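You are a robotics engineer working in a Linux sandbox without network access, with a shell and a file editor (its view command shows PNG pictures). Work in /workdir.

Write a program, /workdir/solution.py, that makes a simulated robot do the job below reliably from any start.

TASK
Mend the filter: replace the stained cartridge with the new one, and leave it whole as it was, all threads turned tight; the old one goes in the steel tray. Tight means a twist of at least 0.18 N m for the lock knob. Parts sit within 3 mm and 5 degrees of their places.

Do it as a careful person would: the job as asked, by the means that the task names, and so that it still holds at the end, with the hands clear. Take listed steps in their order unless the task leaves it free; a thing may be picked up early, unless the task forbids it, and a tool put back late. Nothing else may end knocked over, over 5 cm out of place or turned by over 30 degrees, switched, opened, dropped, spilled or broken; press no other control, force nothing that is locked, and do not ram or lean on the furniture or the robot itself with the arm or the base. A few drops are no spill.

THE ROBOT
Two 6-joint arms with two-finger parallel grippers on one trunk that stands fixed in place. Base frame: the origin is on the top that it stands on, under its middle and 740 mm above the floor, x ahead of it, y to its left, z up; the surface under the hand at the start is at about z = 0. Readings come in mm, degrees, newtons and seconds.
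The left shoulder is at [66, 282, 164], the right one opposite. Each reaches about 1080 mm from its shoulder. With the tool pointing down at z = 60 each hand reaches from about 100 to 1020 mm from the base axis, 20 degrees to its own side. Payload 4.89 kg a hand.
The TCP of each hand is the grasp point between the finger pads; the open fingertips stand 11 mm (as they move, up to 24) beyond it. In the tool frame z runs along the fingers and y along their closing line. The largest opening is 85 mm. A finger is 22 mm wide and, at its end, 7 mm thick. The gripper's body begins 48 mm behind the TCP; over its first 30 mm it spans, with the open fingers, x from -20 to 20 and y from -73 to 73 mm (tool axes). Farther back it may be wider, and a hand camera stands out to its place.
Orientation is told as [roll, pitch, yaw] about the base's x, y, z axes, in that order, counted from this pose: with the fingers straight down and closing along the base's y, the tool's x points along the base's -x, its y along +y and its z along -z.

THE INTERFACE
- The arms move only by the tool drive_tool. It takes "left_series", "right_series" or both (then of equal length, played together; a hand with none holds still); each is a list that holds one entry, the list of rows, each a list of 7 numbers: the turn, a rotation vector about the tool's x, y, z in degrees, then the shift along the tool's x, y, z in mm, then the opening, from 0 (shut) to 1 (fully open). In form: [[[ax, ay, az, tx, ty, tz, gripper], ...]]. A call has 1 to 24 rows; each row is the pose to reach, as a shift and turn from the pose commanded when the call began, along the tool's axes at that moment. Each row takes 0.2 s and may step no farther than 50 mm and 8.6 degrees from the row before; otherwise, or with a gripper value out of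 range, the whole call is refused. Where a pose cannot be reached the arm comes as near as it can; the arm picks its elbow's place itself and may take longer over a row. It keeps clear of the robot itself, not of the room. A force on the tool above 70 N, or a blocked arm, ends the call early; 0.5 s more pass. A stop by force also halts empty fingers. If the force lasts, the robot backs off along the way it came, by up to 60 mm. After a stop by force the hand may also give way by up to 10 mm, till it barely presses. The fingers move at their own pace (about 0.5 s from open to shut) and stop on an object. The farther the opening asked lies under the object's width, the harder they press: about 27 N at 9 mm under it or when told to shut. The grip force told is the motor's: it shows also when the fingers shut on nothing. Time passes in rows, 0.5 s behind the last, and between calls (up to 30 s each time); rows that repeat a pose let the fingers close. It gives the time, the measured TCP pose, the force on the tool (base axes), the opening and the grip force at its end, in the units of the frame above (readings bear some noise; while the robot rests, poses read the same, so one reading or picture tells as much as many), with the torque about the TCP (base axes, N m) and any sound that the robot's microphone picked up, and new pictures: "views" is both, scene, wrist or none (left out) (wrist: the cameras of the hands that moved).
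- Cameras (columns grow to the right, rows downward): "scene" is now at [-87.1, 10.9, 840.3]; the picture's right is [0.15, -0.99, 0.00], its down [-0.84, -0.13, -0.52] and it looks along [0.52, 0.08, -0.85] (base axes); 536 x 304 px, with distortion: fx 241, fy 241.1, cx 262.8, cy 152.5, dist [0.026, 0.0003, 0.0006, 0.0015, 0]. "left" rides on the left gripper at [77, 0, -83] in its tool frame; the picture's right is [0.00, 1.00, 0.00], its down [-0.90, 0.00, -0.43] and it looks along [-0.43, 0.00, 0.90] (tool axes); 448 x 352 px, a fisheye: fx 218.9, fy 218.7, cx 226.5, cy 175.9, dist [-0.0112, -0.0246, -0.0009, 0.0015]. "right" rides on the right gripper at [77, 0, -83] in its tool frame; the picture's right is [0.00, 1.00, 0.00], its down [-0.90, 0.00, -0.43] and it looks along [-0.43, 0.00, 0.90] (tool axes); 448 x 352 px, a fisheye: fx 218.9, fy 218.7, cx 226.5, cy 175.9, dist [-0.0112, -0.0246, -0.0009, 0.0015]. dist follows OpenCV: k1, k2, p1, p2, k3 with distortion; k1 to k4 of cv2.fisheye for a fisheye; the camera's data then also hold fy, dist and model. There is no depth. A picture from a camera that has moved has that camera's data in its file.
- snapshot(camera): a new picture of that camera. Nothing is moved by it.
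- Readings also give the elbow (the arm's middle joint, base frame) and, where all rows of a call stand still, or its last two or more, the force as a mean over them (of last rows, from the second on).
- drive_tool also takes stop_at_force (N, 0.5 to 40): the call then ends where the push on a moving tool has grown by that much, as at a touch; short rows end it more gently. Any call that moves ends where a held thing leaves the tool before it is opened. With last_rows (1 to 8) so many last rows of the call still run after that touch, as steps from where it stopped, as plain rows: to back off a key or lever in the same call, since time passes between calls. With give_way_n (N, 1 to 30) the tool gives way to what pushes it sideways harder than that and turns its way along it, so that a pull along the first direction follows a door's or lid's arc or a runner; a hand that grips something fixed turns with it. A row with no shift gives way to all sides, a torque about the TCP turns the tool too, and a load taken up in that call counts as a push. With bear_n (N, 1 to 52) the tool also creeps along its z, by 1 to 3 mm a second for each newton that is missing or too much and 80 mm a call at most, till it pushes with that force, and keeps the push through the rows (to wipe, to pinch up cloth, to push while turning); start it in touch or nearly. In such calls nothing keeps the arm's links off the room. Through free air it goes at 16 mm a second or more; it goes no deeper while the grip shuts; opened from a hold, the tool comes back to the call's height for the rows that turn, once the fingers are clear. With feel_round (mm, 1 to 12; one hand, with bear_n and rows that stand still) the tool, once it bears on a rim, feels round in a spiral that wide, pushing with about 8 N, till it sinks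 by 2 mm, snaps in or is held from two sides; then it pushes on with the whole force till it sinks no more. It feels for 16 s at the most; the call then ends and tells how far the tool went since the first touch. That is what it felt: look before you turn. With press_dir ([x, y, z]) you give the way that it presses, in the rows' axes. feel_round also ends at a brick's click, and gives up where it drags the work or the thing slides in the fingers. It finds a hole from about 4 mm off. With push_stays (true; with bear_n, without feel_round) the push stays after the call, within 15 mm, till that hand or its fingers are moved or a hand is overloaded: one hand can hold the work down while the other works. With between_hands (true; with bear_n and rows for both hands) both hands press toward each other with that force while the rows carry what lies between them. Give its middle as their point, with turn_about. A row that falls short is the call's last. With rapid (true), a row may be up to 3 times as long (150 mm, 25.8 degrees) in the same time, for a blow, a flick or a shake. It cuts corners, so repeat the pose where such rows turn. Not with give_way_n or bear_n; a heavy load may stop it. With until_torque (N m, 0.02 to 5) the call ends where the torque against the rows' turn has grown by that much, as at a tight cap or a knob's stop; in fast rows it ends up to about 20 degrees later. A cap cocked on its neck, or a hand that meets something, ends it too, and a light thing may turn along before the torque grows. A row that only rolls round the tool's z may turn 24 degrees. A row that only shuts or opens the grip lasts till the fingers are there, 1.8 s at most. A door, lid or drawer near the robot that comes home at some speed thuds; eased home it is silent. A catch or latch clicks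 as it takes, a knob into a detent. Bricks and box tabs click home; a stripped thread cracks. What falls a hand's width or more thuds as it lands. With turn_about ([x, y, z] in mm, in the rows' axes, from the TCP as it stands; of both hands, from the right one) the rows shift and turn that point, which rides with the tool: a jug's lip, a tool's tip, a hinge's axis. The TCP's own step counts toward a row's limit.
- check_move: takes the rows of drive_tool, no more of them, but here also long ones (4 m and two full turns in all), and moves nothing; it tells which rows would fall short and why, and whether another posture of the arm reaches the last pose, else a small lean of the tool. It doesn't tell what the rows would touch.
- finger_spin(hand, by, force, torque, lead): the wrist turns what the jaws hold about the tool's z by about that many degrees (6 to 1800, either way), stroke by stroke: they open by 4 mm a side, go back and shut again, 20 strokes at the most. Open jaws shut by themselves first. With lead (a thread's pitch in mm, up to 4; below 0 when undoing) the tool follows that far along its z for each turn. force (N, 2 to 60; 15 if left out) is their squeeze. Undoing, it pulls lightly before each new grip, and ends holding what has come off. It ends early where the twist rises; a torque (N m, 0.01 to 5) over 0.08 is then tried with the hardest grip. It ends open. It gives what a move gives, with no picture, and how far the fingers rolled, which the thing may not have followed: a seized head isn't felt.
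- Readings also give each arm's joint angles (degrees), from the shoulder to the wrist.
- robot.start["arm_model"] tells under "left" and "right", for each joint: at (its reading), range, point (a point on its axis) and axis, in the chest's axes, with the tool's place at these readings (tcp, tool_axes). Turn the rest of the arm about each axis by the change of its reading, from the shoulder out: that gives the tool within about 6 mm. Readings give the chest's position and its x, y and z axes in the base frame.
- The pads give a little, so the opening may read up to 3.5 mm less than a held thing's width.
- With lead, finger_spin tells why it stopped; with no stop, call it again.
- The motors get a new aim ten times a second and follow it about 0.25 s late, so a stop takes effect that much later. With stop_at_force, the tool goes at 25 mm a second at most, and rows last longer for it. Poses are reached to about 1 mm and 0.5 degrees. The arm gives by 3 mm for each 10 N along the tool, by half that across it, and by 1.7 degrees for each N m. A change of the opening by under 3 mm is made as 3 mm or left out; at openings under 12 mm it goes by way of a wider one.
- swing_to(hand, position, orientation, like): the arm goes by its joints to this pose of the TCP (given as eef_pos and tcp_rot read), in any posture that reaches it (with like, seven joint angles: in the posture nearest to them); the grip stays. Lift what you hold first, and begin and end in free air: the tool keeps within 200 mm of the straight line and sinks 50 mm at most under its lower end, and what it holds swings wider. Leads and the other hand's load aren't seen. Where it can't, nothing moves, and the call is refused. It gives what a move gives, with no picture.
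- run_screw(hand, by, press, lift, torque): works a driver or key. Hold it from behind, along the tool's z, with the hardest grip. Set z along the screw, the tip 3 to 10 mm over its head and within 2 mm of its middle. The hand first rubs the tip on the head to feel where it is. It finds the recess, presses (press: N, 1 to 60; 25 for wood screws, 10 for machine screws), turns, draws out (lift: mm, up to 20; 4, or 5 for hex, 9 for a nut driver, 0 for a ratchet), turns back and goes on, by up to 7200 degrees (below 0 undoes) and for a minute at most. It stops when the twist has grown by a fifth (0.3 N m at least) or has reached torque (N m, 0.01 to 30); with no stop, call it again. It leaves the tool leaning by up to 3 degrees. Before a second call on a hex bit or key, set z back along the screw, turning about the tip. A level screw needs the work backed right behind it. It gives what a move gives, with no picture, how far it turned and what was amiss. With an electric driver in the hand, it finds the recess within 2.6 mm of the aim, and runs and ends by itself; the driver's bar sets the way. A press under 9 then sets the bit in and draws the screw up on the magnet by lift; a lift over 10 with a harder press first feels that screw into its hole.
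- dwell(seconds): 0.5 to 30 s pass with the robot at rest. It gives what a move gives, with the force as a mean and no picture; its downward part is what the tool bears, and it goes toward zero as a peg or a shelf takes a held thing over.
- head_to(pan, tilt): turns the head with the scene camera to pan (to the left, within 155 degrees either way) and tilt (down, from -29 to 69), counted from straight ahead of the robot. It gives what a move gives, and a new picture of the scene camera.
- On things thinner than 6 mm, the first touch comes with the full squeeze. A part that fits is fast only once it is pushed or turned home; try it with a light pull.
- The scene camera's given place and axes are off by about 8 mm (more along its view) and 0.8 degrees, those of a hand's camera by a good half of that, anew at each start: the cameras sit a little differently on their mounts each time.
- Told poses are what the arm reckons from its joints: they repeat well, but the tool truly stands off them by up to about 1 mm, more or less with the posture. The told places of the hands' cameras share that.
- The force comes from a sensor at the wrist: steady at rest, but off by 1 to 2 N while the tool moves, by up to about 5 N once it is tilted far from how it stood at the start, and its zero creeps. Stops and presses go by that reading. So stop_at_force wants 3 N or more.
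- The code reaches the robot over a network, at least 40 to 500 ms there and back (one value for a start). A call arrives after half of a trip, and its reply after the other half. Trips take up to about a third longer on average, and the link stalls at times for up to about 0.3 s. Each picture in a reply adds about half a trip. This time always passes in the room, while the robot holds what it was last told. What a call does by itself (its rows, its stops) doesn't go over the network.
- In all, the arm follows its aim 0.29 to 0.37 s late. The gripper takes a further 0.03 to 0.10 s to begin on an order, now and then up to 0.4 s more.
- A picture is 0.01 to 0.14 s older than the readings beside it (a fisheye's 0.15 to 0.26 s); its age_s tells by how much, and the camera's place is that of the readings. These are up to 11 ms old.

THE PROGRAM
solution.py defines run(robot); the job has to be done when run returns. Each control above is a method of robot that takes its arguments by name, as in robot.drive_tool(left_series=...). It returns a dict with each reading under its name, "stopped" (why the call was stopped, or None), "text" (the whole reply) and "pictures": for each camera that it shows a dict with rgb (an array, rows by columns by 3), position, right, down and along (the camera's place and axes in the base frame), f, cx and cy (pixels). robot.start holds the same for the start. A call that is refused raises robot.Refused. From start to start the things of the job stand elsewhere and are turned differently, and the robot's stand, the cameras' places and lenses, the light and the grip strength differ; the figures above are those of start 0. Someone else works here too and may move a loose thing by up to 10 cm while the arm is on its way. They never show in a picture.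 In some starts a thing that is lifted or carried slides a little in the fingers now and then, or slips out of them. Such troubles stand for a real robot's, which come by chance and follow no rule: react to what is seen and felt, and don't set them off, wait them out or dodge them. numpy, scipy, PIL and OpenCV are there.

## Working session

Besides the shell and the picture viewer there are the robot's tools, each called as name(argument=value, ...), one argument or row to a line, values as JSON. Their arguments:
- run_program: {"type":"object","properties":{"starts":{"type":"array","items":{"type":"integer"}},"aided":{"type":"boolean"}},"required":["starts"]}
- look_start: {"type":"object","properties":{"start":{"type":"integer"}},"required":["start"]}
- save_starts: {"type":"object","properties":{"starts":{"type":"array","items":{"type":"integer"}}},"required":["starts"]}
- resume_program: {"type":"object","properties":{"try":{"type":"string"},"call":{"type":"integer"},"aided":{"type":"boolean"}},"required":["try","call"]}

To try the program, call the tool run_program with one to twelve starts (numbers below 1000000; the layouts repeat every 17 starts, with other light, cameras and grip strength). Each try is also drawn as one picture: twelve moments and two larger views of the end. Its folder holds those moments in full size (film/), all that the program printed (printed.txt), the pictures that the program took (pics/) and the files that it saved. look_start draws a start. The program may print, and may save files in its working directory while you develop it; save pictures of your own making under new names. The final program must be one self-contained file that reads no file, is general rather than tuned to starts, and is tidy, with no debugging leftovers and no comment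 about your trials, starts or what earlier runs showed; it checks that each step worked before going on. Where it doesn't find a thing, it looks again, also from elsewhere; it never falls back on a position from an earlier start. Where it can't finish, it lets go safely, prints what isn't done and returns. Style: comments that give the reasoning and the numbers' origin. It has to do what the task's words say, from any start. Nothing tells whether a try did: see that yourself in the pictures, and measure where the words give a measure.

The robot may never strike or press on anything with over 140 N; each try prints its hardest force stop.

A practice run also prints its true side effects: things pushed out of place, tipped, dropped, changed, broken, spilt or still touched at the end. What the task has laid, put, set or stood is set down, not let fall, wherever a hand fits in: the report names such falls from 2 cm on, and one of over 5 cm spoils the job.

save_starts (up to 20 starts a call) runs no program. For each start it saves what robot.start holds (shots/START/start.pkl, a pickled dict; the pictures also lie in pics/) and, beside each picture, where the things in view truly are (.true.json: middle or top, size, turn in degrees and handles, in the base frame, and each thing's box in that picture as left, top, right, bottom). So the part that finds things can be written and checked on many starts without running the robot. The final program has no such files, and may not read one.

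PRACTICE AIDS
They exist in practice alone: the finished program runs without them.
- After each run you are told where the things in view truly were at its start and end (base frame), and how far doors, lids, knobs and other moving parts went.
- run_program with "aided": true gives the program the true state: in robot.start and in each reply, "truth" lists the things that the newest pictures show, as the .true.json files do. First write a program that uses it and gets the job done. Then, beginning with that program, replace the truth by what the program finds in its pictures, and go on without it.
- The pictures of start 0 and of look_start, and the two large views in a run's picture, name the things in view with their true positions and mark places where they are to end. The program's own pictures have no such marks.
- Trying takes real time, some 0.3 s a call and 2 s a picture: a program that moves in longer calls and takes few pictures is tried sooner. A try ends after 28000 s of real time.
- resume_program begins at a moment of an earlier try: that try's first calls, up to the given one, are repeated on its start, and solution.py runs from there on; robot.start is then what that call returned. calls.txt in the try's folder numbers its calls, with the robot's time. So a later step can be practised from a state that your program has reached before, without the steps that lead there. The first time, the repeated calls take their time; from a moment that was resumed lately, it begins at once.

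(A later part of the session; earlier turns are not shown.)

View /tmp/m0.png

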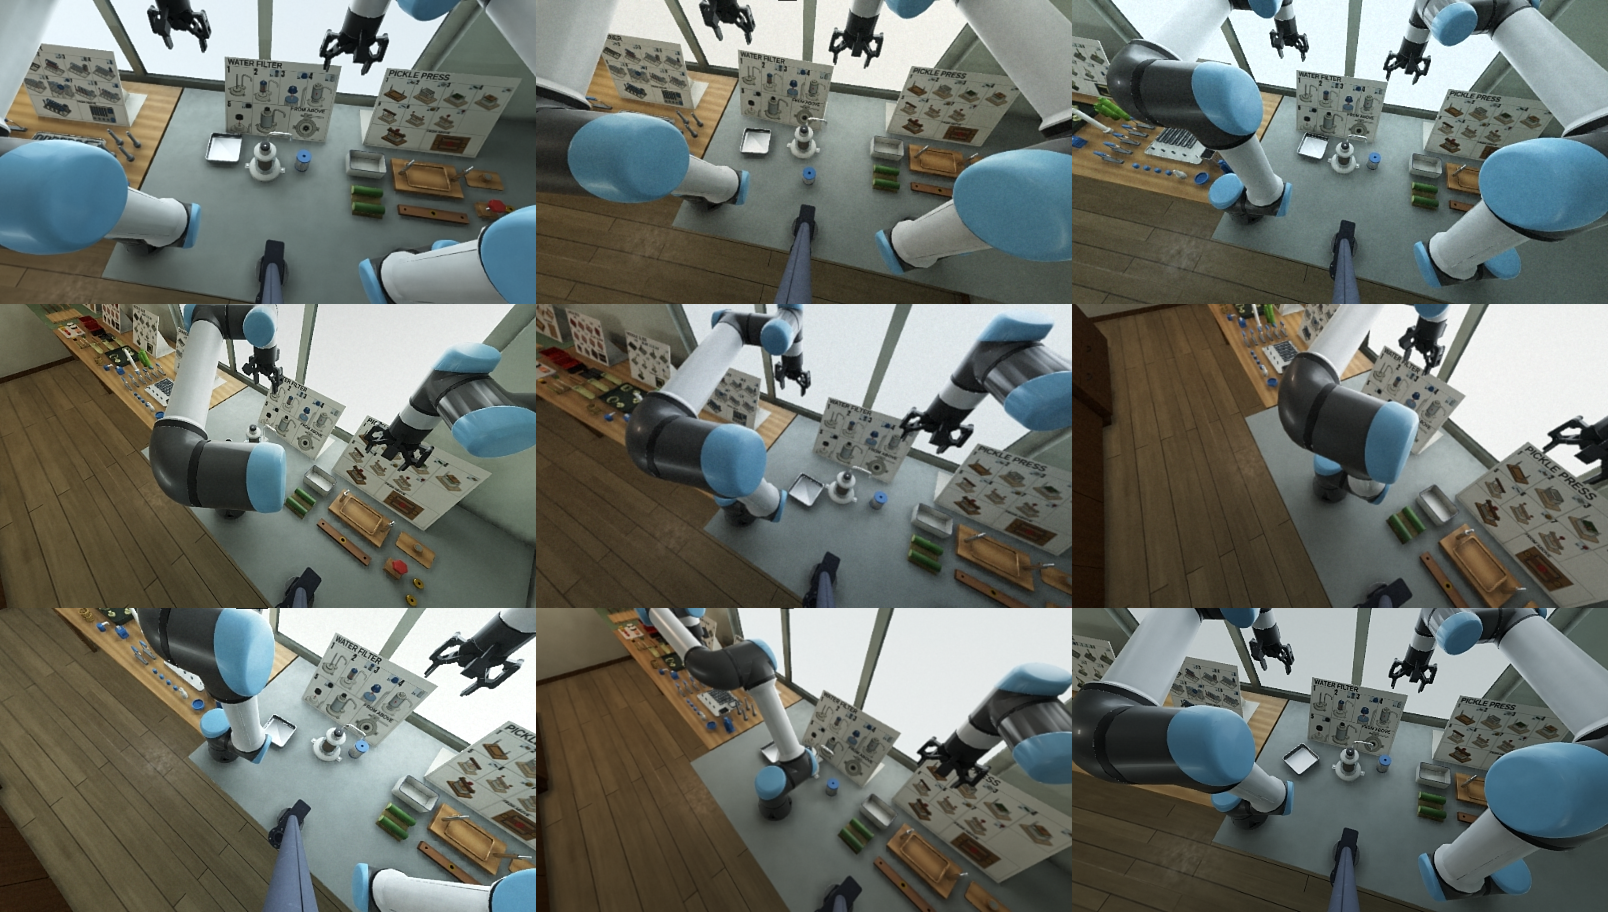

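View /tmp/m1.png

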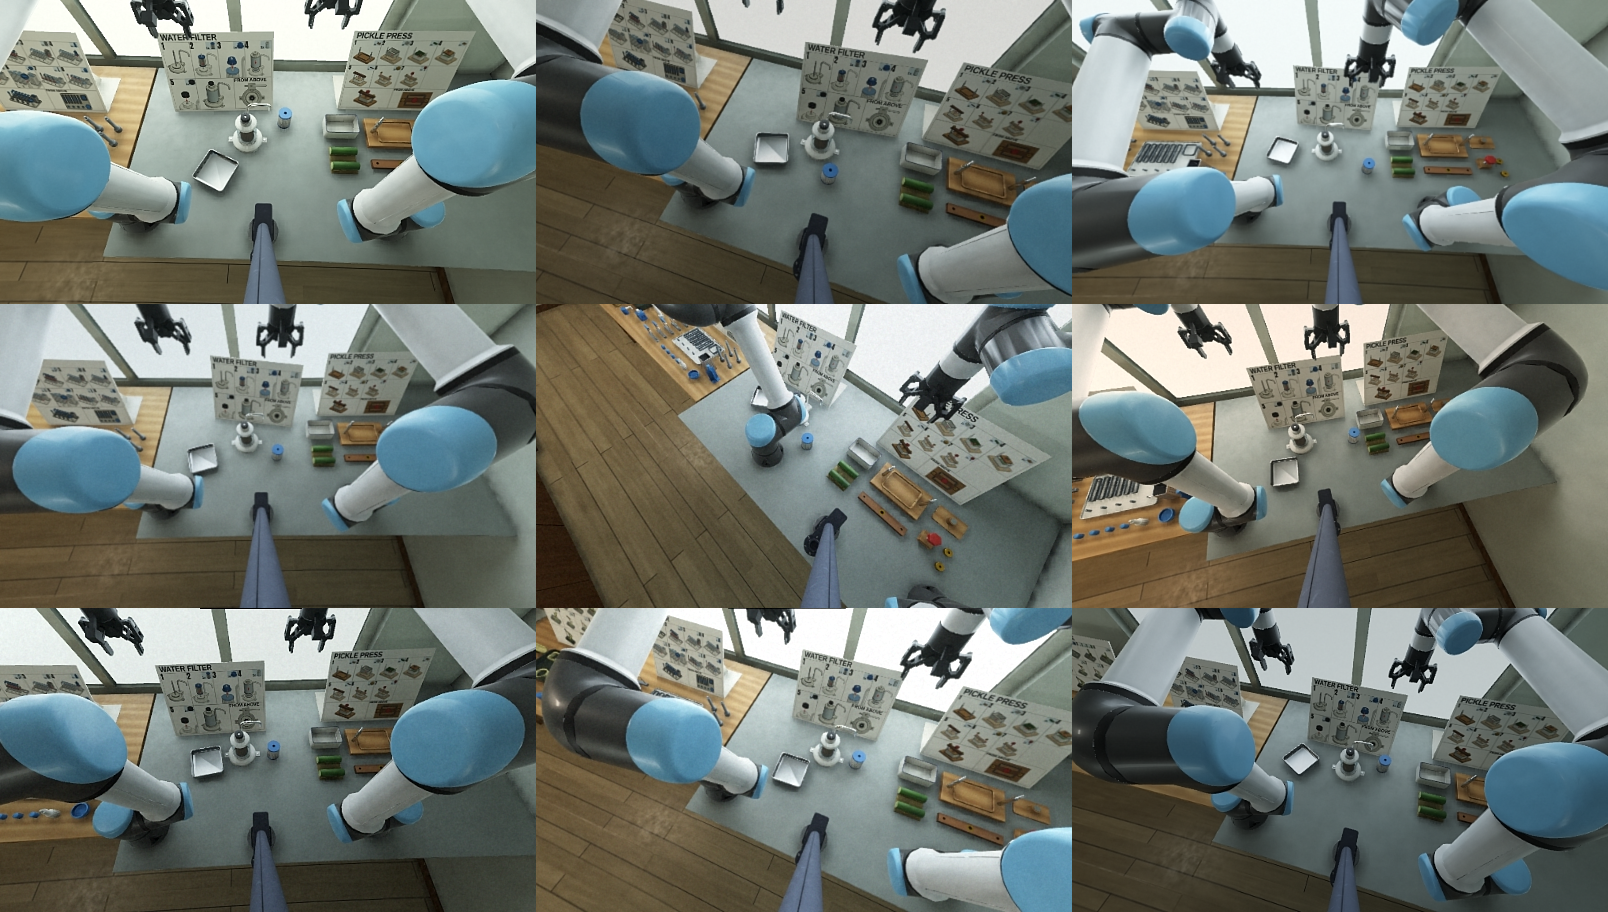

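```bash
cd /workdir; python3 -c "
from PIL import Image
W=Image.new('RGB',(448*4,352*3))
for i,s in enumerate([1,3,5,7,9,13,10,11,12,14,15,16]):
    W.paste(Image.open(f'shots/{s}/pics/000_left.png').rotate(180),(448*(i%4),352*(i//4)))
W.save(f'/tmp/m0.png')
"; cat shots/7/pics/000_*.true.json | python3 -c "
import sys
print(sys.stdin.read()[:3000])"
```

```text
{"time_s": 0.0, "things": [{"name": "new cartridge", "centre": [299.0, 299.0, 38.0], "size": [54.0, 54.0, 75.0], "yaw": -179.0, "tilt": 0, "foot_top_z": [0.0, 75.0], "box": [-9, 159, 6, 182]}, {"name": "filter housing", "centre": [305.0, 470.0, 87.0], "size": [78.0, 78.0, 126.0], "yaw": -90.0, "tilt": 0, "foot_top_z": [24.0, 150.0], "box": [-8, 157, 25, 200]}, {"name": "sealing collar", "centre": [305.0, 470.0, 116.0], "size": [38.0, 36.0, 18.0], "yaw": -90.0, "tilt": 0, "foot_top_z": [107.0, 125.0], "box": [1, 176, 6, 187]}, {"name": "lock knob", "centre": [305.0, 470.0, 159.0], "size": [34.0, 32.0, 18.0], "yaw": -90.0, "tilt": 0, "foot_top_z": [150.0, 168.0], "box": [-9, 183, -3, 197]}, {"name": "stained cartridge", "centre": [305.0, 470.0, 70.0], "size": [54.0, 54.0, 75.0], "yaw": -90.0, "tilt": 0, "foot_top_z": [32.0, 107.0], "box": [0, 163, 21, 191]}, {"name": "filter scrap", "top": [250.0, 659.0, 4.0], "size": [124.0, 124.0], "yaw": -92.0}, {"name": "chopstick cup", "centre": [180.0, 1070.0, 40.0], "size": [56.0, 56.0, 80.0], "yaw": -90.0, "tilt": 0, "foot_top_z": [0.0, 80.0], "box": [167, 89, 207, 126]}, {"name": "cup peg", "centre": [270.0, 1075.0, 48.0], "size": [26.0, 25.0, 95.0], "yaw": 90.0, "tilt": 0, "foot_top_z": [0.0, 95.0], "box": [186, 140, 202, 165]}, {"name": "cup peg", "centre": [335.0, 1075.0, 48.0], "size": [26.0, 25.0, 95.0], "yaw": 90.0, "tilt": 0, "foot_top_z": [0.0, 95.0], "box": [189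, 169, 203, 199]}, {"name": "cup peg", "centre": [270.0, 1000.0, 48.0], "size": [26.0, 25.0, 95.0], "yaw": 90.0, "tilt": 0, "foot_top_z": [0.0, 95.0], "box": [146, 140, 168, 166]}, {"name": "enamel dish", "centre": [365.0, 95.0, 25.0], "size": [130.0, 85.0, 50.0], "yaw": -90.0, "tilt": 0, "foot_top_z": [0.0, 50.0], "box": [-9, 179, -7, 196]}, {"name": "cup divider", "centre": [150.0, 985.0, 47.0], "size": [48.0, 48.0, 94.0], "yaw": -90.0, "tilt": 0, "foot_top_z": [0.0, 94.0], "box": [124, 78, 164, 109]}, {"name": "scourer dish", "centre": [80.0, 1075.0, 14.0], "size": [57.0, 56.0, 28.0], "yaw": 90.0, "tilt": 0, "foot_top_z": [0.0, 28.0], "box": [175, 37, 209, 69]}, {"name": "leaflet", "centre": [564.0, -120.0, 133.0], "size": [420.0, 193.0, 265.0], "yaw": -90.0, "tilt": 0, "foot_top_z": [0.0, 265.0], "box": [-8, 200, 1, 227]}, {"name": "cup peg", "centre": [335.0, 1000.0, 48.0], "size": [26.0, 25.0, 95.0], "yaw": 90.0, "tilt": 0, "foot_top_z": [0.0, 95.0], "box": [151, 169, 171, 198]}, {"name": "cucumber piece", "centre": [256.0, 95.0, 21.0], "size": [100.0, 30.0, 30.0], "yaw": -90.0, "tilt": 0, "foot_top_z": [6.0, 36.0]}]}{"time_s": 0.0, "things": [{"name": "new cartridge", "centre": [299.0, 299.0, 38.0], "size": [54.0, 54.0, 75.0], "yaw": -179.0, "tilt": 0, "foot_top_z": [0.0, 75.0], "box": [332, 67, 376, 103]}, {"name": "filter housing", "centre": [305.0, 470.0, 87.0], "size": [78.0, 78.0, 126.0], "yaw": -90.0, "tilt": 0, "foot_top_z": [24.0, 150.0], "box": [386, 75, 442, 132]}, {"name": "sealing collar", "centre": [305.0, 470.0, 116.0],
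```

View /tmp/m0.png

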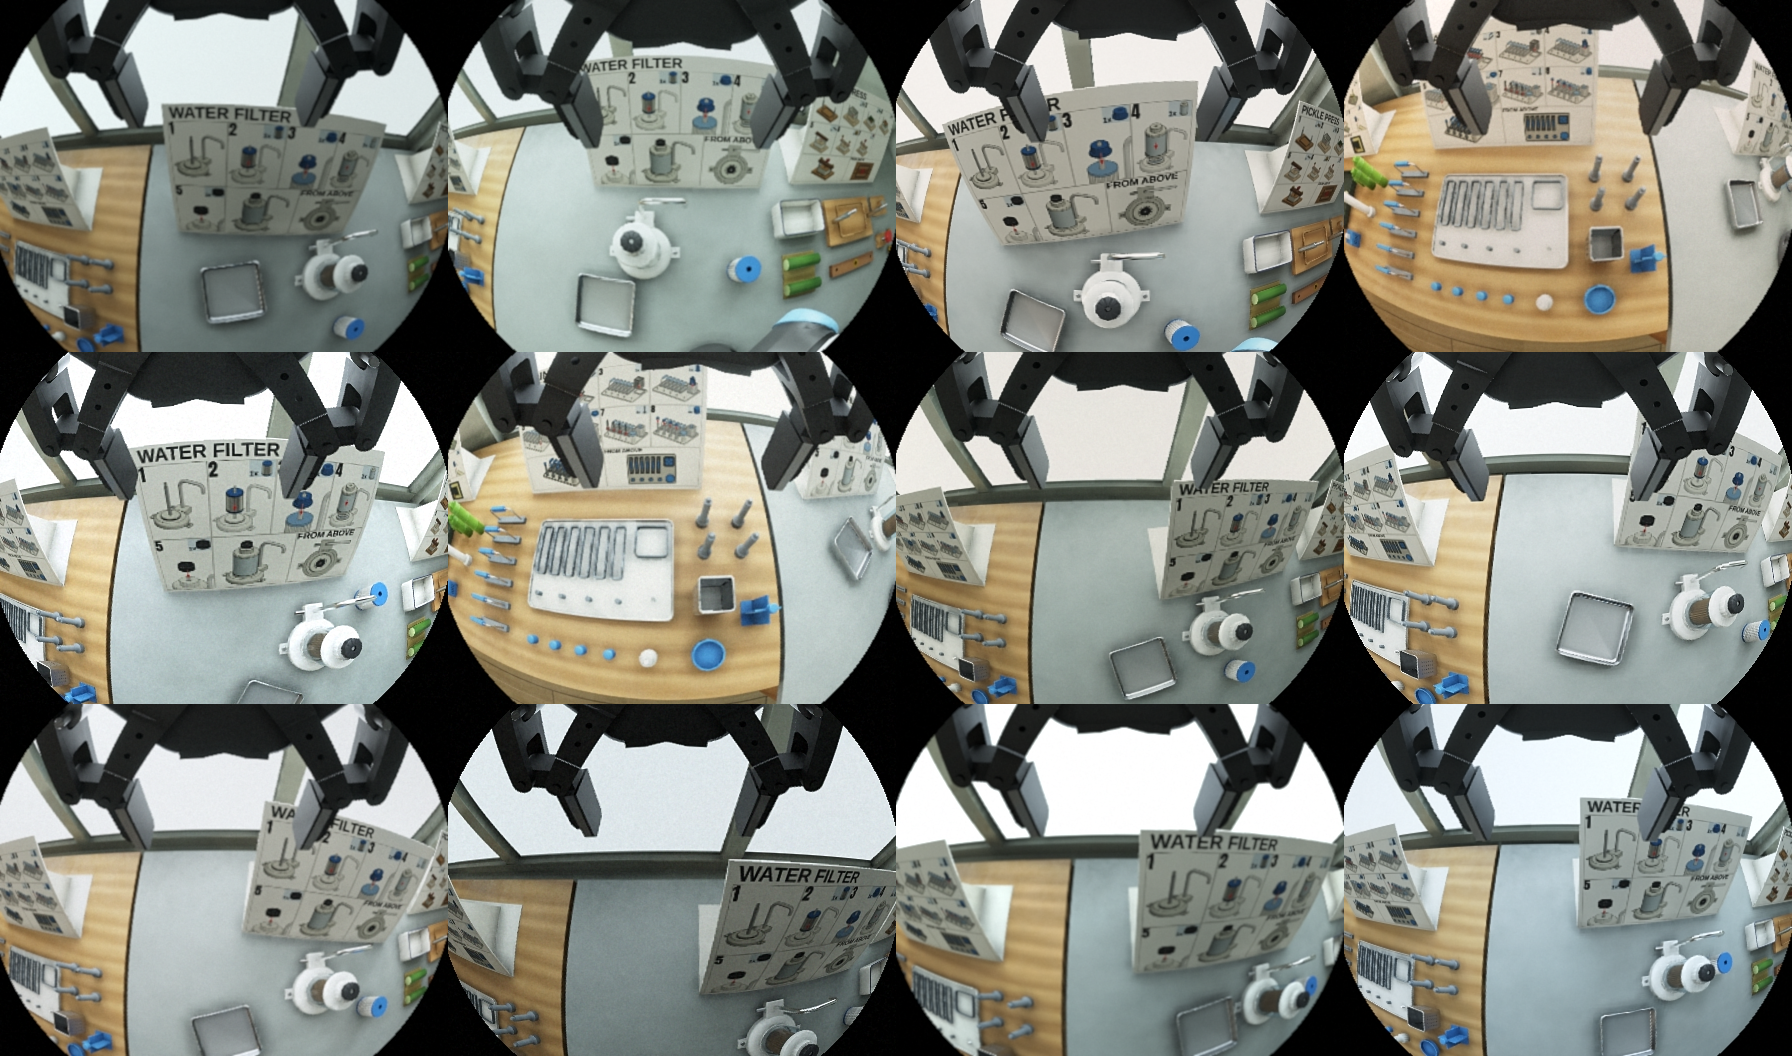

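```bash
mkdir -p /workdir/dev; cd /workdir; cat > dev/lib0.py <<'EOF'
import numpy as np, cv2, pickle, json
from scipy.spatial.transform import Rotation as Rot
R0=np.diag([-1.,1.,-1.])
def rpy(r=0,p=0,y=0): return Rot.from_euler('xyz',[r,p,y],degrees=True).as_matrix()@R0
class Arm:
    def __init__(s,robot,hand):
        s.robot=robot; s.hand=hand; s.take(robot.start); s.g=min(1,s.width/85.); s.sync()
    def take(s,r):
        h=s.hand; s.r=r
        s.p=np.array(r[h+'_eef_pos'],float); s.R=rpy(*r[h+'_tcp_rot']); s.width=r[h+'_grip_width']; s.F=np.array(r[h+'_contact_force']); s.M=np.array(r[h+'_moment'])
    def sync(s): s.cp=s.p.copy(); s.cR=s.R.copy()
    def show(s,tag=''):
        r=s.r;h=s.hand
        print(f"{tag:14s} t={r['t']} p={r[h+'_eef_pos']} rot={r[h+'_tcp_rot']} F={r[h+'_contact_force']} M={r[h+'_moment']} w={r[h+'_grip_width']} ff={r[h+'_finger_force']} stop={r['stopped']}")
    def go(s,p=None,R=None,g=None,step=40,astep=8,hold=0,tag='',**kw):
        p=s.cp if p is None else np.array(p,float); R=s.cR if R is None else R
        if g is not None: s.g=g
        rv=Rot.from_matrix(s.cR.T@R).as_rotvec()
        n=int(max(1,np.ceil(np.linalg.norm(p-s.cp)/step),np.ceil(np.degrees(np.linalg.norm(rv))/astep)))
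        poses=[(s.cp+(p-s.cp)*k/n, s.cR@Rot.from_rotvec(rv*k/n).as_matrix()) for k in range(1,n+1)]
        poses+=[poses[-1]]*hold
        while poses:
            ch,poses=poses[:24],poses[24:]
            rows=[[*np.degrees(Rot.from_matrix(s.cR.T@Q).as_rotvec()),*(s.cR.T@(q-s.cp)),s.g] for q,Q in ch]
            rows=[[float(v) for v in r] for r in rows]
            r=s.robot.drive_tool(**{s.hand+'_series':[rows]},**kw); s.take(r)
            s.cp,s.cR=ch[-1]
            if r['stopped'] or 'bear_n' in kw or 'give_way_n' in kw:
                s.sync(); break
        s.show(tag)
        return r
    def snap(s,name=None):
        r=s.robot.snapshot(camera=s.hand); pic=r['pictures'][s.hand]
        if name: 
            pickle.dump(dict(pic=pic,p=s.p,R=s.R,w=s.width,truth=r.get('truth')),open(name+'.pkl','wb'))
        return pic
def truth(r,name):
    for t in (r.get('truth') or []):
        if t['name']==name: return t
EOF
cat dev/lib0.py > solution.py; cat >> solution.py <<'EOF'
def run(robot):
    print(type(robot.start.get('truth')), robot.start.get('truth'))
    print([a for a in dir(robot) if not a.startswith('_')])
    a=Arm(robot,'right'); 
    for i,(y,z,x) in enumerate([(130,270,470),(-20,270,470),(51,250,440)]):
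        r=a.go([x,y if y<100 else 100,z],rpy(0,-25,0),hold=2); a.snap(f'leaf{i}')
    print(r['text'])
    a.go([440,-60,300],rpy(0,0,0))
    a.go([400,70,260],rpy(0,0,0),hold=2); a.snap('top0')
    a.go([355,70,220],rpy(0,0,0),hold=2); a.snap('top1')
    a.go([355,70,185],rpy(0,0,0),hold=2); a.snap('top2')
    a.go([355,70,240],rpy(0,0,0))
    a.go([355,-20,220],rpy(0,0,90))
    a.go([355,-20,170],rpy(0,0,90),hold=2); a.snap('side0')
    a.go([355,-20,240],rpy(0,0,90))
    a.go([270,50,220],rpy(0,0,0))
    a.go([270,70,140],rpy(0,-30,0),hold=2); a.snap('side1')
    a.go([270,70,240],rpy(0,0,0))
    a.go([388,-69,200],rpy(0,0,0))
    a.go([388,-69,110],rpy(0,0,0),hold=2); a.snap('cart')
    a.go([388,-69,300],rpy(0,0,0))
EOF
```

```text
(no output)
```

run_program(
  starts=[0],
  aided=true,
)

```text
start 0: the program ran to its end; ended at 33 s after 26 calls; force stops 0; side effects: none; picture: runs/002_start0/film.png
truly, at the start (base frame, mm): new cartridge middle [388.0, -69.0, 38.0], turned 160.0 degrees; filter housing middle [355.0, 70.0, 87.0], turned -90.0 degrees; lock knob middle [355.0, 70.0, 159.0], turned -90.0 degrees; stained cartridge middle [355.0, 70.0, 70.0], turned -90.0 degrees; filter scrap top [415.0, 242.0, 4.0], turned -86.0 degrees; leaflet middle [600.0, 51.0, 133.0], turned -89.0 degrees; steel tray middle [415.0, 242.0, 14.0], turned -86.0 degrees; enamel dish middle [415.0, -305.0, 25.0], turned -90.0 degrees
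truly, at the end (base frame, mm): new cartridge middle [388.0, -69.0, 38.0], turned 160.0 degrees; filter housing middle [355.0, 70.0, 87.0], turned -90.0 degrees; lock knob middle [355.0, 70.0, 159.0], turned -90.0 degrees; stained cartridge middle [355.0, 70.0, 70.0], turned -90.0 degrees; filter scrap top [415.0, 242.0, 4.0], turned -86.0 degrees; leaflet middle [600.0, 51.0, 133.0], turned -89.0 degrees; enamel dish middle [415.0, -305.0, 25.0], turned -90.0 degrees; cucumber piece middle [306.0, -305.0, 21.0], turned -90.0 degrees; cucumber piece middle [244.0, -305.0, 21.0], turned -90.0 degrees; bamboo board middle [275.0, -305.0, 5.0], turned -90.0 degrees; steel tray middle [415.0, 242.0, 14.0], turned -86.0 degrees
.0]
left_grip_width: 85.1
left_finger_force: 0.0
left_joint angles: [-2.3, -10.2, 0.0, 87.4, 77.3, 90.0, -2.3]
left_elbow: [-14.9, 410.1, 581.9]
right_eef_pos: [439.5, 51.1, 249.9]
right_tcp_rot: [-0.2, -24.9, 0.1]
right_contact_force: [0.0, -0.7, 0.2]
right_mean force: [0.06, 0.1, 0.19]
right_moment: [0.09, 0.0, 0.03]
right_grip_width: 85.1
right_finger_force: 0.0
right_joint angles: [45.4, 9.7, 0.0, 102.0, 129.5, 107.6, 42.6]
right_elbow: [105.1, -364.2, 583.0]
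right joints allow a turn about the tool's z of: [130.0, -210.0]
chest position: [-0.0, 0.1, 164.0]
chest axes: [[1.0, 0.0, 0.0], [0.0, 1.0, 0.0], [0.0, 0.0, 1.0]]
head pan, tilt: [8.6, 58.6]
               t=7.9 p=[439.2, -59.7, 299.8] rot=[0.1, -0.2, 0.0] F=[0.1, -0.2, 0.0] M=[0.02, 0.02, 0.0] w=85.1 ff=0.0 stop=None
               t=9.8 p=[400.0, 70.1, 260.3] rot=[-0.1, -0.2, 0.0] F=[0.5, -1.0, -0.2] M=[0.14, 0.06, -0.01] w=85.1 ff=0.1 stop=None
               t=11.6 p=[354.7, 70.4, 220.1] rot=[-0.1, -0.2, 0.0] F=[0.3, -0.3, 0.2] M=[0.05, 0.05, 0.0] w=85.1 ff=0.1 stop=None
               t=13.1 p=[354.8, 70.3, 184.9] rot=[-0.1, -0.2, 0.0] F=[0.0, -0.3, 0.4] M=[0.05, 0.01, 0.0] w=85.1 ff=0.0 stop=None
               t=14.3 p=[354.7, 70.3, 239.7] rot=[0.0, -0.2, 0.0] F=[0.0, -0.5, -0.6] M=[0.06, -0.01, -0.02] w=85.1 ff=0.0 stop=None
               t=17.5 p=[355.1, -19.8, 219.7] rot=[0.1, -0.2, 89.9] F=[-0.1, 0.1, -0.2] M=[-0.02, 0.01, -0.01] w=85.1 ff=0.0 stop=None
               t=19.1 p=[354.7, -19.7, 169.7] rot=[0.1, -0.1, 89.8] F=[-0.1, -0.3, -0.1] M=[0.05, 0.0, 0.01] w=85.1 ff=0.1 stop=None
               t=20.4 p=[354.5, -20.0, 240.2] rot=[0.1, -0.2, 89.8] F=[0.3, -0.3, -0.5] M=[0.05, 0.04, -0.02] w=85.1 ff=0.0 stop=None
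               t=23.5 p=[269.5, 50.0, 220.1] rot=[-0.1, 0.0, 0.0] F=[-0.2, -0.5, 0.2] M=[0.08, -0.03, 0.0] w=85.1 ff=0.1 stop=None
               t=25.5 p=[269.9, 70.2, 139.8] rot=[0.0, -30.0, 0.1] F=[0.0, -0.3, 0.5] M=[0.02, 0.04, 0.02] w=85.1 ff=0.1 stop=None
               t=27.2 p=[269.9, 70.1, 240.0] rot=[0.1, 0.0, 0.2] F=[0.1, -0.3, -0.3] M=[0.04, 0.02, -0.02] w=85.1 ff=0.0 stop=None
               t=28.9 p=[387.5, -69.4, 200.1] rot=[0.3, 0.2, 0.2] F=[-0.1, 0.0, 0.0] M=[-0.01, 0.0, -0.01] w=85.1 ff=0.1 stop=None
               t=30.7 p=[388.0, -68.8, 110.0] rot=[0.1, 0.1, 0.2] F=[0.0, -0.2, 0.2] M=[0.02, 0.01, 0.0] w=85.1 ff=0.0 stop=None
               t=32.6 p=[387.5, -69.2, 300.0] rot=[0.1, 0.0, 0.1] F=[0.2, -0.1, -0.5] M=[0.0, 0.03, -0.01] w=85.1 ff=0.1 stop=None
```

```bash
cd /workdir; ls -R runs/002_start0; head -c 3000 runs/002_start0/printed.txt; cat runs/002_start0/calls.txt | head; cat > dev/mont.py <<'EOF'
import sys
from PIL import Image, ImageDraw
# mont.py out scale cols files...
out,sc,cols=sys.argv[1],float(sys.argv[2]),int(sys.argv[3]); fs=sys.argv[4:]
ims=[]
for f in fs:
    im=Image.open(f).convert('RGB')
    if im.size==(448,352): im=im.rotate(180)
    im=im.resize((int(im.width*sc),int(im.height*sc)),Image.LANCZOS)
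    ImageDraw.Draw(im).text((3,3),f[-40:],fill=(255,255,0)); ims.append(im)
w=max(i.width for i in ims);h=max(i.height for i in ims)
W=Image.new('RGB',(w*min(cols,len(ims)),h*((len(ims)+cols-1)//cols)))
for k,i in enumerate(ims): W.paste(i,(w*(k%cols),h*(k//cols)))
W.save(out)
EOF
F=($(ls runs/002_start0/pics/*right.png)); echo ${F[@]}; python3 dev/mont.py /tmp/a.png 2 2 ${F[@]: -9:4};  python3 dev/mont.py /tmp/b.png 2 2 ${F[@]: -5:4}
```

```text
runs/002_start0:
calls.txt
cart.pkl
film
film.png
leaf0.pkl
leaf1.pkl
leaf2.pkl
pics
printed.txt
side0.pkl
side1.pkl
solution.py
top0.pkl
top1.pkl
top2.pkl

runs/002_start0/film:
00_0s.png
01_6s.png
02_6s.png
03_12s.png
04_12s.png
05_18s.png
06_18s.png
07_24s.png
08_24s.png
09_29s.png
10_29s.png
11_33s.png

runs/002_start0/pics:
000_left.json
000_left.png
000_right.json
000_right.png
000_scene.json
000_scene.png
002_right.json
002_right.png
004_right.json
004_right.png
007_right.json
007_right.png
010_right.json
010_right.png
013_right.json
013_right.png
015_right.json
015_right.png
020_right.json
020_right.png
025_right.json
025_right.png
030_right.json
030_right.png
<class 'list'> [{'name': 'new cartridge', 'centre': [388.0, -69.0, 38.0], 'size': [54.0, 54.0, 75.0], 'yaw': 160.0, 'tilt': 0, 'foot_top_z': [0.0, 75.0]}, {'name': 'filter housing', 'centre': [355.0, 70.0, 87.0], 'size': [78.0, 78.0, 126.0], 'yaw': -90.0, 'tilt': 0, 'foot_top_z': [24.0, 150.0]}, {'name': 'lock knob', 'centre': [355.0, 70.0, 159.0], 'size': [34.0, 32.0, 18.0], 'yaw': -90.0, 'tilt': 0, 'foot_top_z': [150.0, 168.0]}, {'name': 'stained cartridge', 'centre': [355.0, 70.0, 70.0], 'size': [54.0, 54.0, 75.0], 'yaw': -90.0, 'tilt': 0, 'foot_top_z': [32.0, 107.0]}, {'name': 'filter scrap', 'top': [415.0, 242.0, 4.0], 'size': [124.0, 124.0], 'yaw': -86.0}, {'name':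 'leaflet', 'centre': [600.0, 51.0, 133.0], 'size': [420.0, 193.0, 265.0], 'yaw': -89.0, 'tilt': 0, 'foot_top_z': [0.0, 265.0]}, {'name': 'steel tray', 'centre': [415.0, 242.0, 14.0], 'size': [130.0, 130.0, 28.0], 'yaw': -86.0, 'tilt': 0, 'foot_top_z': [0.0, 28.0]}, {'name': 'enamel dish', 'centre': [415.0, -305.0, 25.0], 'size': [130.0, 85.0, 50.0], 'yaw': -90.0, 'tilt': 0, 'foot_top_z': [0.0, 50.0]}]
['Refused', 'start']
               t=2.6 p=[469.7, 99.9, 270.0] rot=[-0.2, -24.9, 0.0] F=[-0.3, -0.8, -0.1] M=[0.11, -0.06, 0.03] w=85.1 ff=0.0 stop=None
               t=4.5 p=[470.2, -20.4, 270.1] rot=[-0.2, -24.9, 0.0] F=[0.2, 0.1, 0.1] M=[-0.03, 0.05, -0.01] w=85.1 ff=0.0 stop=None
               t=6.2 p=[439.5, 51.1, 249.9] rot=[-0.2, -24.9, 0.1] F=[0.0, -0.7, 0.2] M=[0.09, 0.0, 0.03] w=85.1 ff=0.0 stop=None
t: 6.2
left_eef_pos: [472.5, 302.7, 427.0]
left_tcp_rot: [0.0, 0.0, 0.0]
left_contact_force: [0.1, 0.2, -0.1]
left_mean force: [0.05, -0.06, 0.06]
left_moment: [-0.02, 0.01, 0.0]
left_grip_width: 85.1
left_finger_force: 0.0
left_joint angles: [-2.3, -10.2, 0.0, 87.4, 77.3, 90.0, -2.3]
left_elbow: [-14.9, 410.1, 581.9]
right_eef_pos: [439.5, 51.1, 249.9]
right_tcp_rot: [-0.2, -24.9, 0.1]
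right_contact_force: [0.0, -0.7, 0.2]
right_mean force: [0.06, 0.1, 0.19]
right_moment: [0.09, 0.0, 0.03]
right_grip_width: 85.1
right_finger_force: 0.0
right_joint angles: [45.4, 9.7, 0.0, 102.0, 129.5, 107.6, 42.6]
right_elbow: [105.1, -364.2, 583.0]
right joints allow a turn about the tool's z of: [130.0, -210.0]
chest position: [-0.0, 0.1, 164.0]
chest axes: [[1.0, 0.0, 0.0], [0.0, 1.0, 0.0], [0.0, 0.0, 1.0]]
head pan, tilt: [8.6, 58.6]
               t=7.9 p=[439.2, -59.7, 299.8] rot=[0.1, -0.2, 0.0] F=[0.1, -0.2, 0.0] M=[0.02, 0.02, 0.0] w=85.1 ff=0.0 stop=None
               t=9.8 p=[400.0, 70.1, 260.3] rot=[-0.1, -0.2, 0.0] F=[0.5, -1.0, -0.2] M=[0.14, 0.06, -0.01] w=85.1 ff=0.1 stop=None
               t=11.6 p=[354.7, 70.4, 220.1] rot=[-0.1, -0.2, 0.0] F=[0.3, -0.3, 0.2] M=[0.05, 0.05, 0.0] w=85.1 ff=0.1 stop=None
               t=13.1 p=[354.8, 70.3, 184.9] rot=[-0.1, -0.2, 0.0] F=[0.0, -0.3, 0.4] M=[0.05, 0.01, 0.0] w=85.1 ff=0.0 stop=None
               t=14.3 p=[354.7, 70.3, 239.7] rot=[0.0, -0.2, 0.0] F=[0.0, -0.5, -0.6] M=[0.06, -0.01, -0.02] w=85.1 ff=0.0 stop=None
        1 2.6 s drive_tool
2 2.6 s snapshot
3 4.5 s drive_tool
4 4.6 s snapshot
5 6.2 s drive_tool
6 6.3 s snapshot
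7 7.9 s drive_tool
8 9.8 s drive_tool
9 9.9 s snapshot
10 11.6 s drive_tool
runs/002_start0/pics/000_right.png runs/002_start0/pics/002_right.png runs/002_start0/pics/004_right.png runs/002_start0/pics/007_right.png runs/002_start0/pics/010_right.png runs/002_start0/pics/013_right.png runs/002_start0/pics/015_right.png runs/002_start0/pics/020_right.png runs/002_start0/pics/025_right.png runs/002_start0/pics/030_right.png
```

View /tmp/a.png

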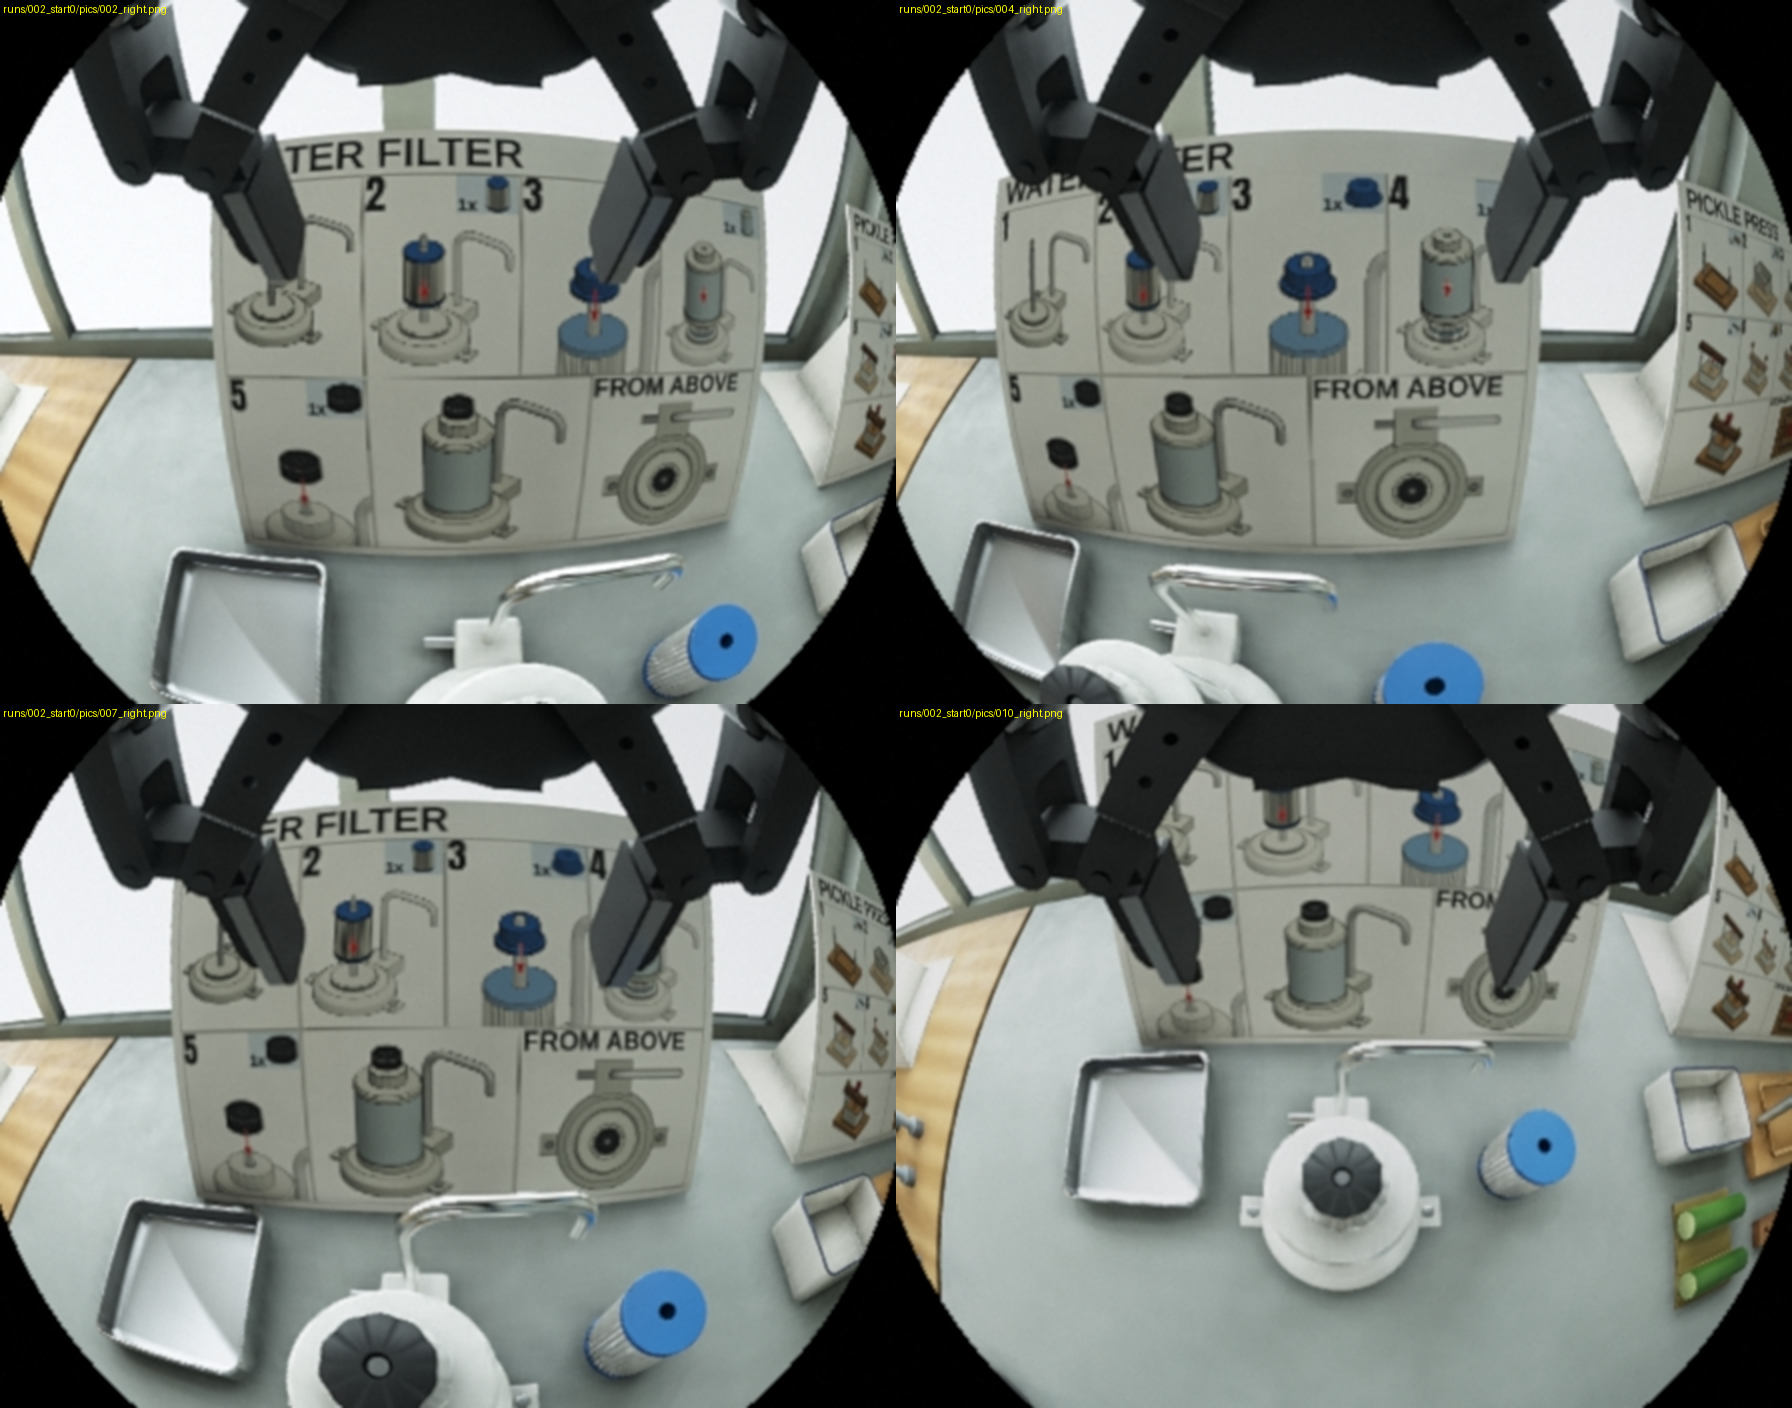

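View /tmp/b.png

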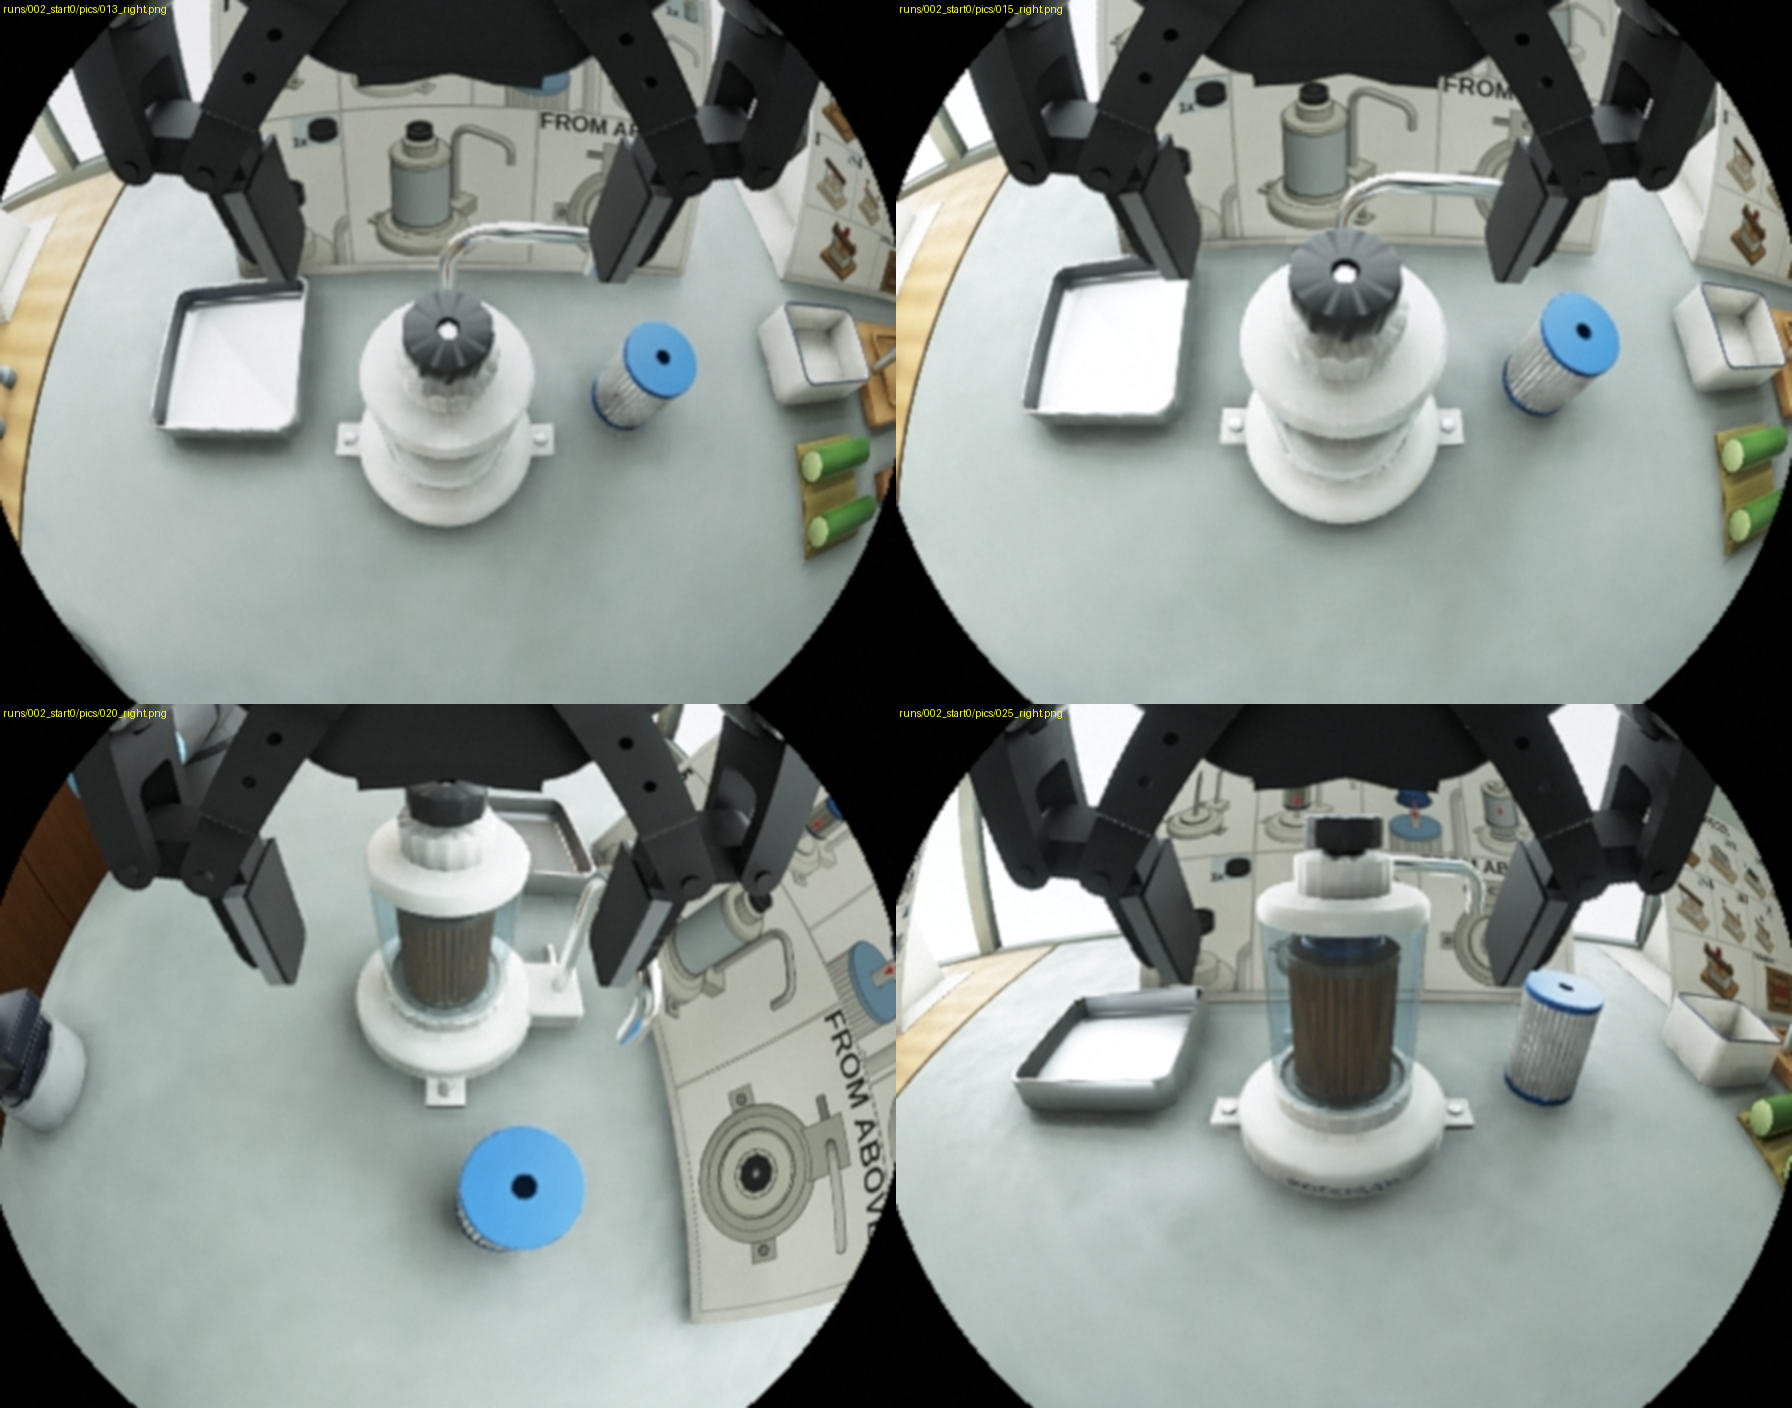

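```bash
cd /workdir; cat >> dev/lib0.py <<'EOF'
def spin(a,**kw):
    r=a.robot.finger_spin(hand=a.hand,**kw); a.take(r); a.sync(); a.show('spin')
    print('   ',[l for l in r['text'].split('\n') if not l.startswith(('left','right_','chest','head','t:'))], {k:v for k,v in r.items() if not k.startswith(('left','right_','chest','head','text','pictures','truth'))})
    return r
def tr(r,*names):
    for n in names:
        t=truth(r,n)
        if t: print('   TRUE',n,t.get('centre'),t['yaw'],t.get('tilt'),t.get('foot_top_z'),{k:v for k,v in t.items() if k not in ('name','centre','top','size','yaw','foot_top_z','box','tilt')})
def look(a,name,*names):
    r=a.robot.snapshot(camera=a.hand); a.take(r); pic=r['pictures'][a.hand]
    pickle.dump(dict(pic=pic,p=a.p,R=a.R,w=a.width,truth=r.get('truth')),open(name+'.pkl','wb'))
    tr(r,*names)
    return r
EOF
cat dev/lib0.py > solution.py; cat >> solution.py <<'EOF'
def run(robot):
    a=Arm(robot,'right'); 
    a.go([355,70,230],rpy(0,0,0),g=0.6)
    a.go([355,70,176],hold=2); look(a,'k0','lock knob')
    a.go(g=0.2,hold=3,tag='grip'); look(a,'k1','lock knob')
    for i in range(8):
        r=spin(a,by=-360,lead=-2,force=20,torque=1.0)
        look(a,f'k{i+2}','lock knob','filter housing')
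        if r['right_finger_force']>3: break
    print(r['text'])
EOF
```

```text
(no output)
```

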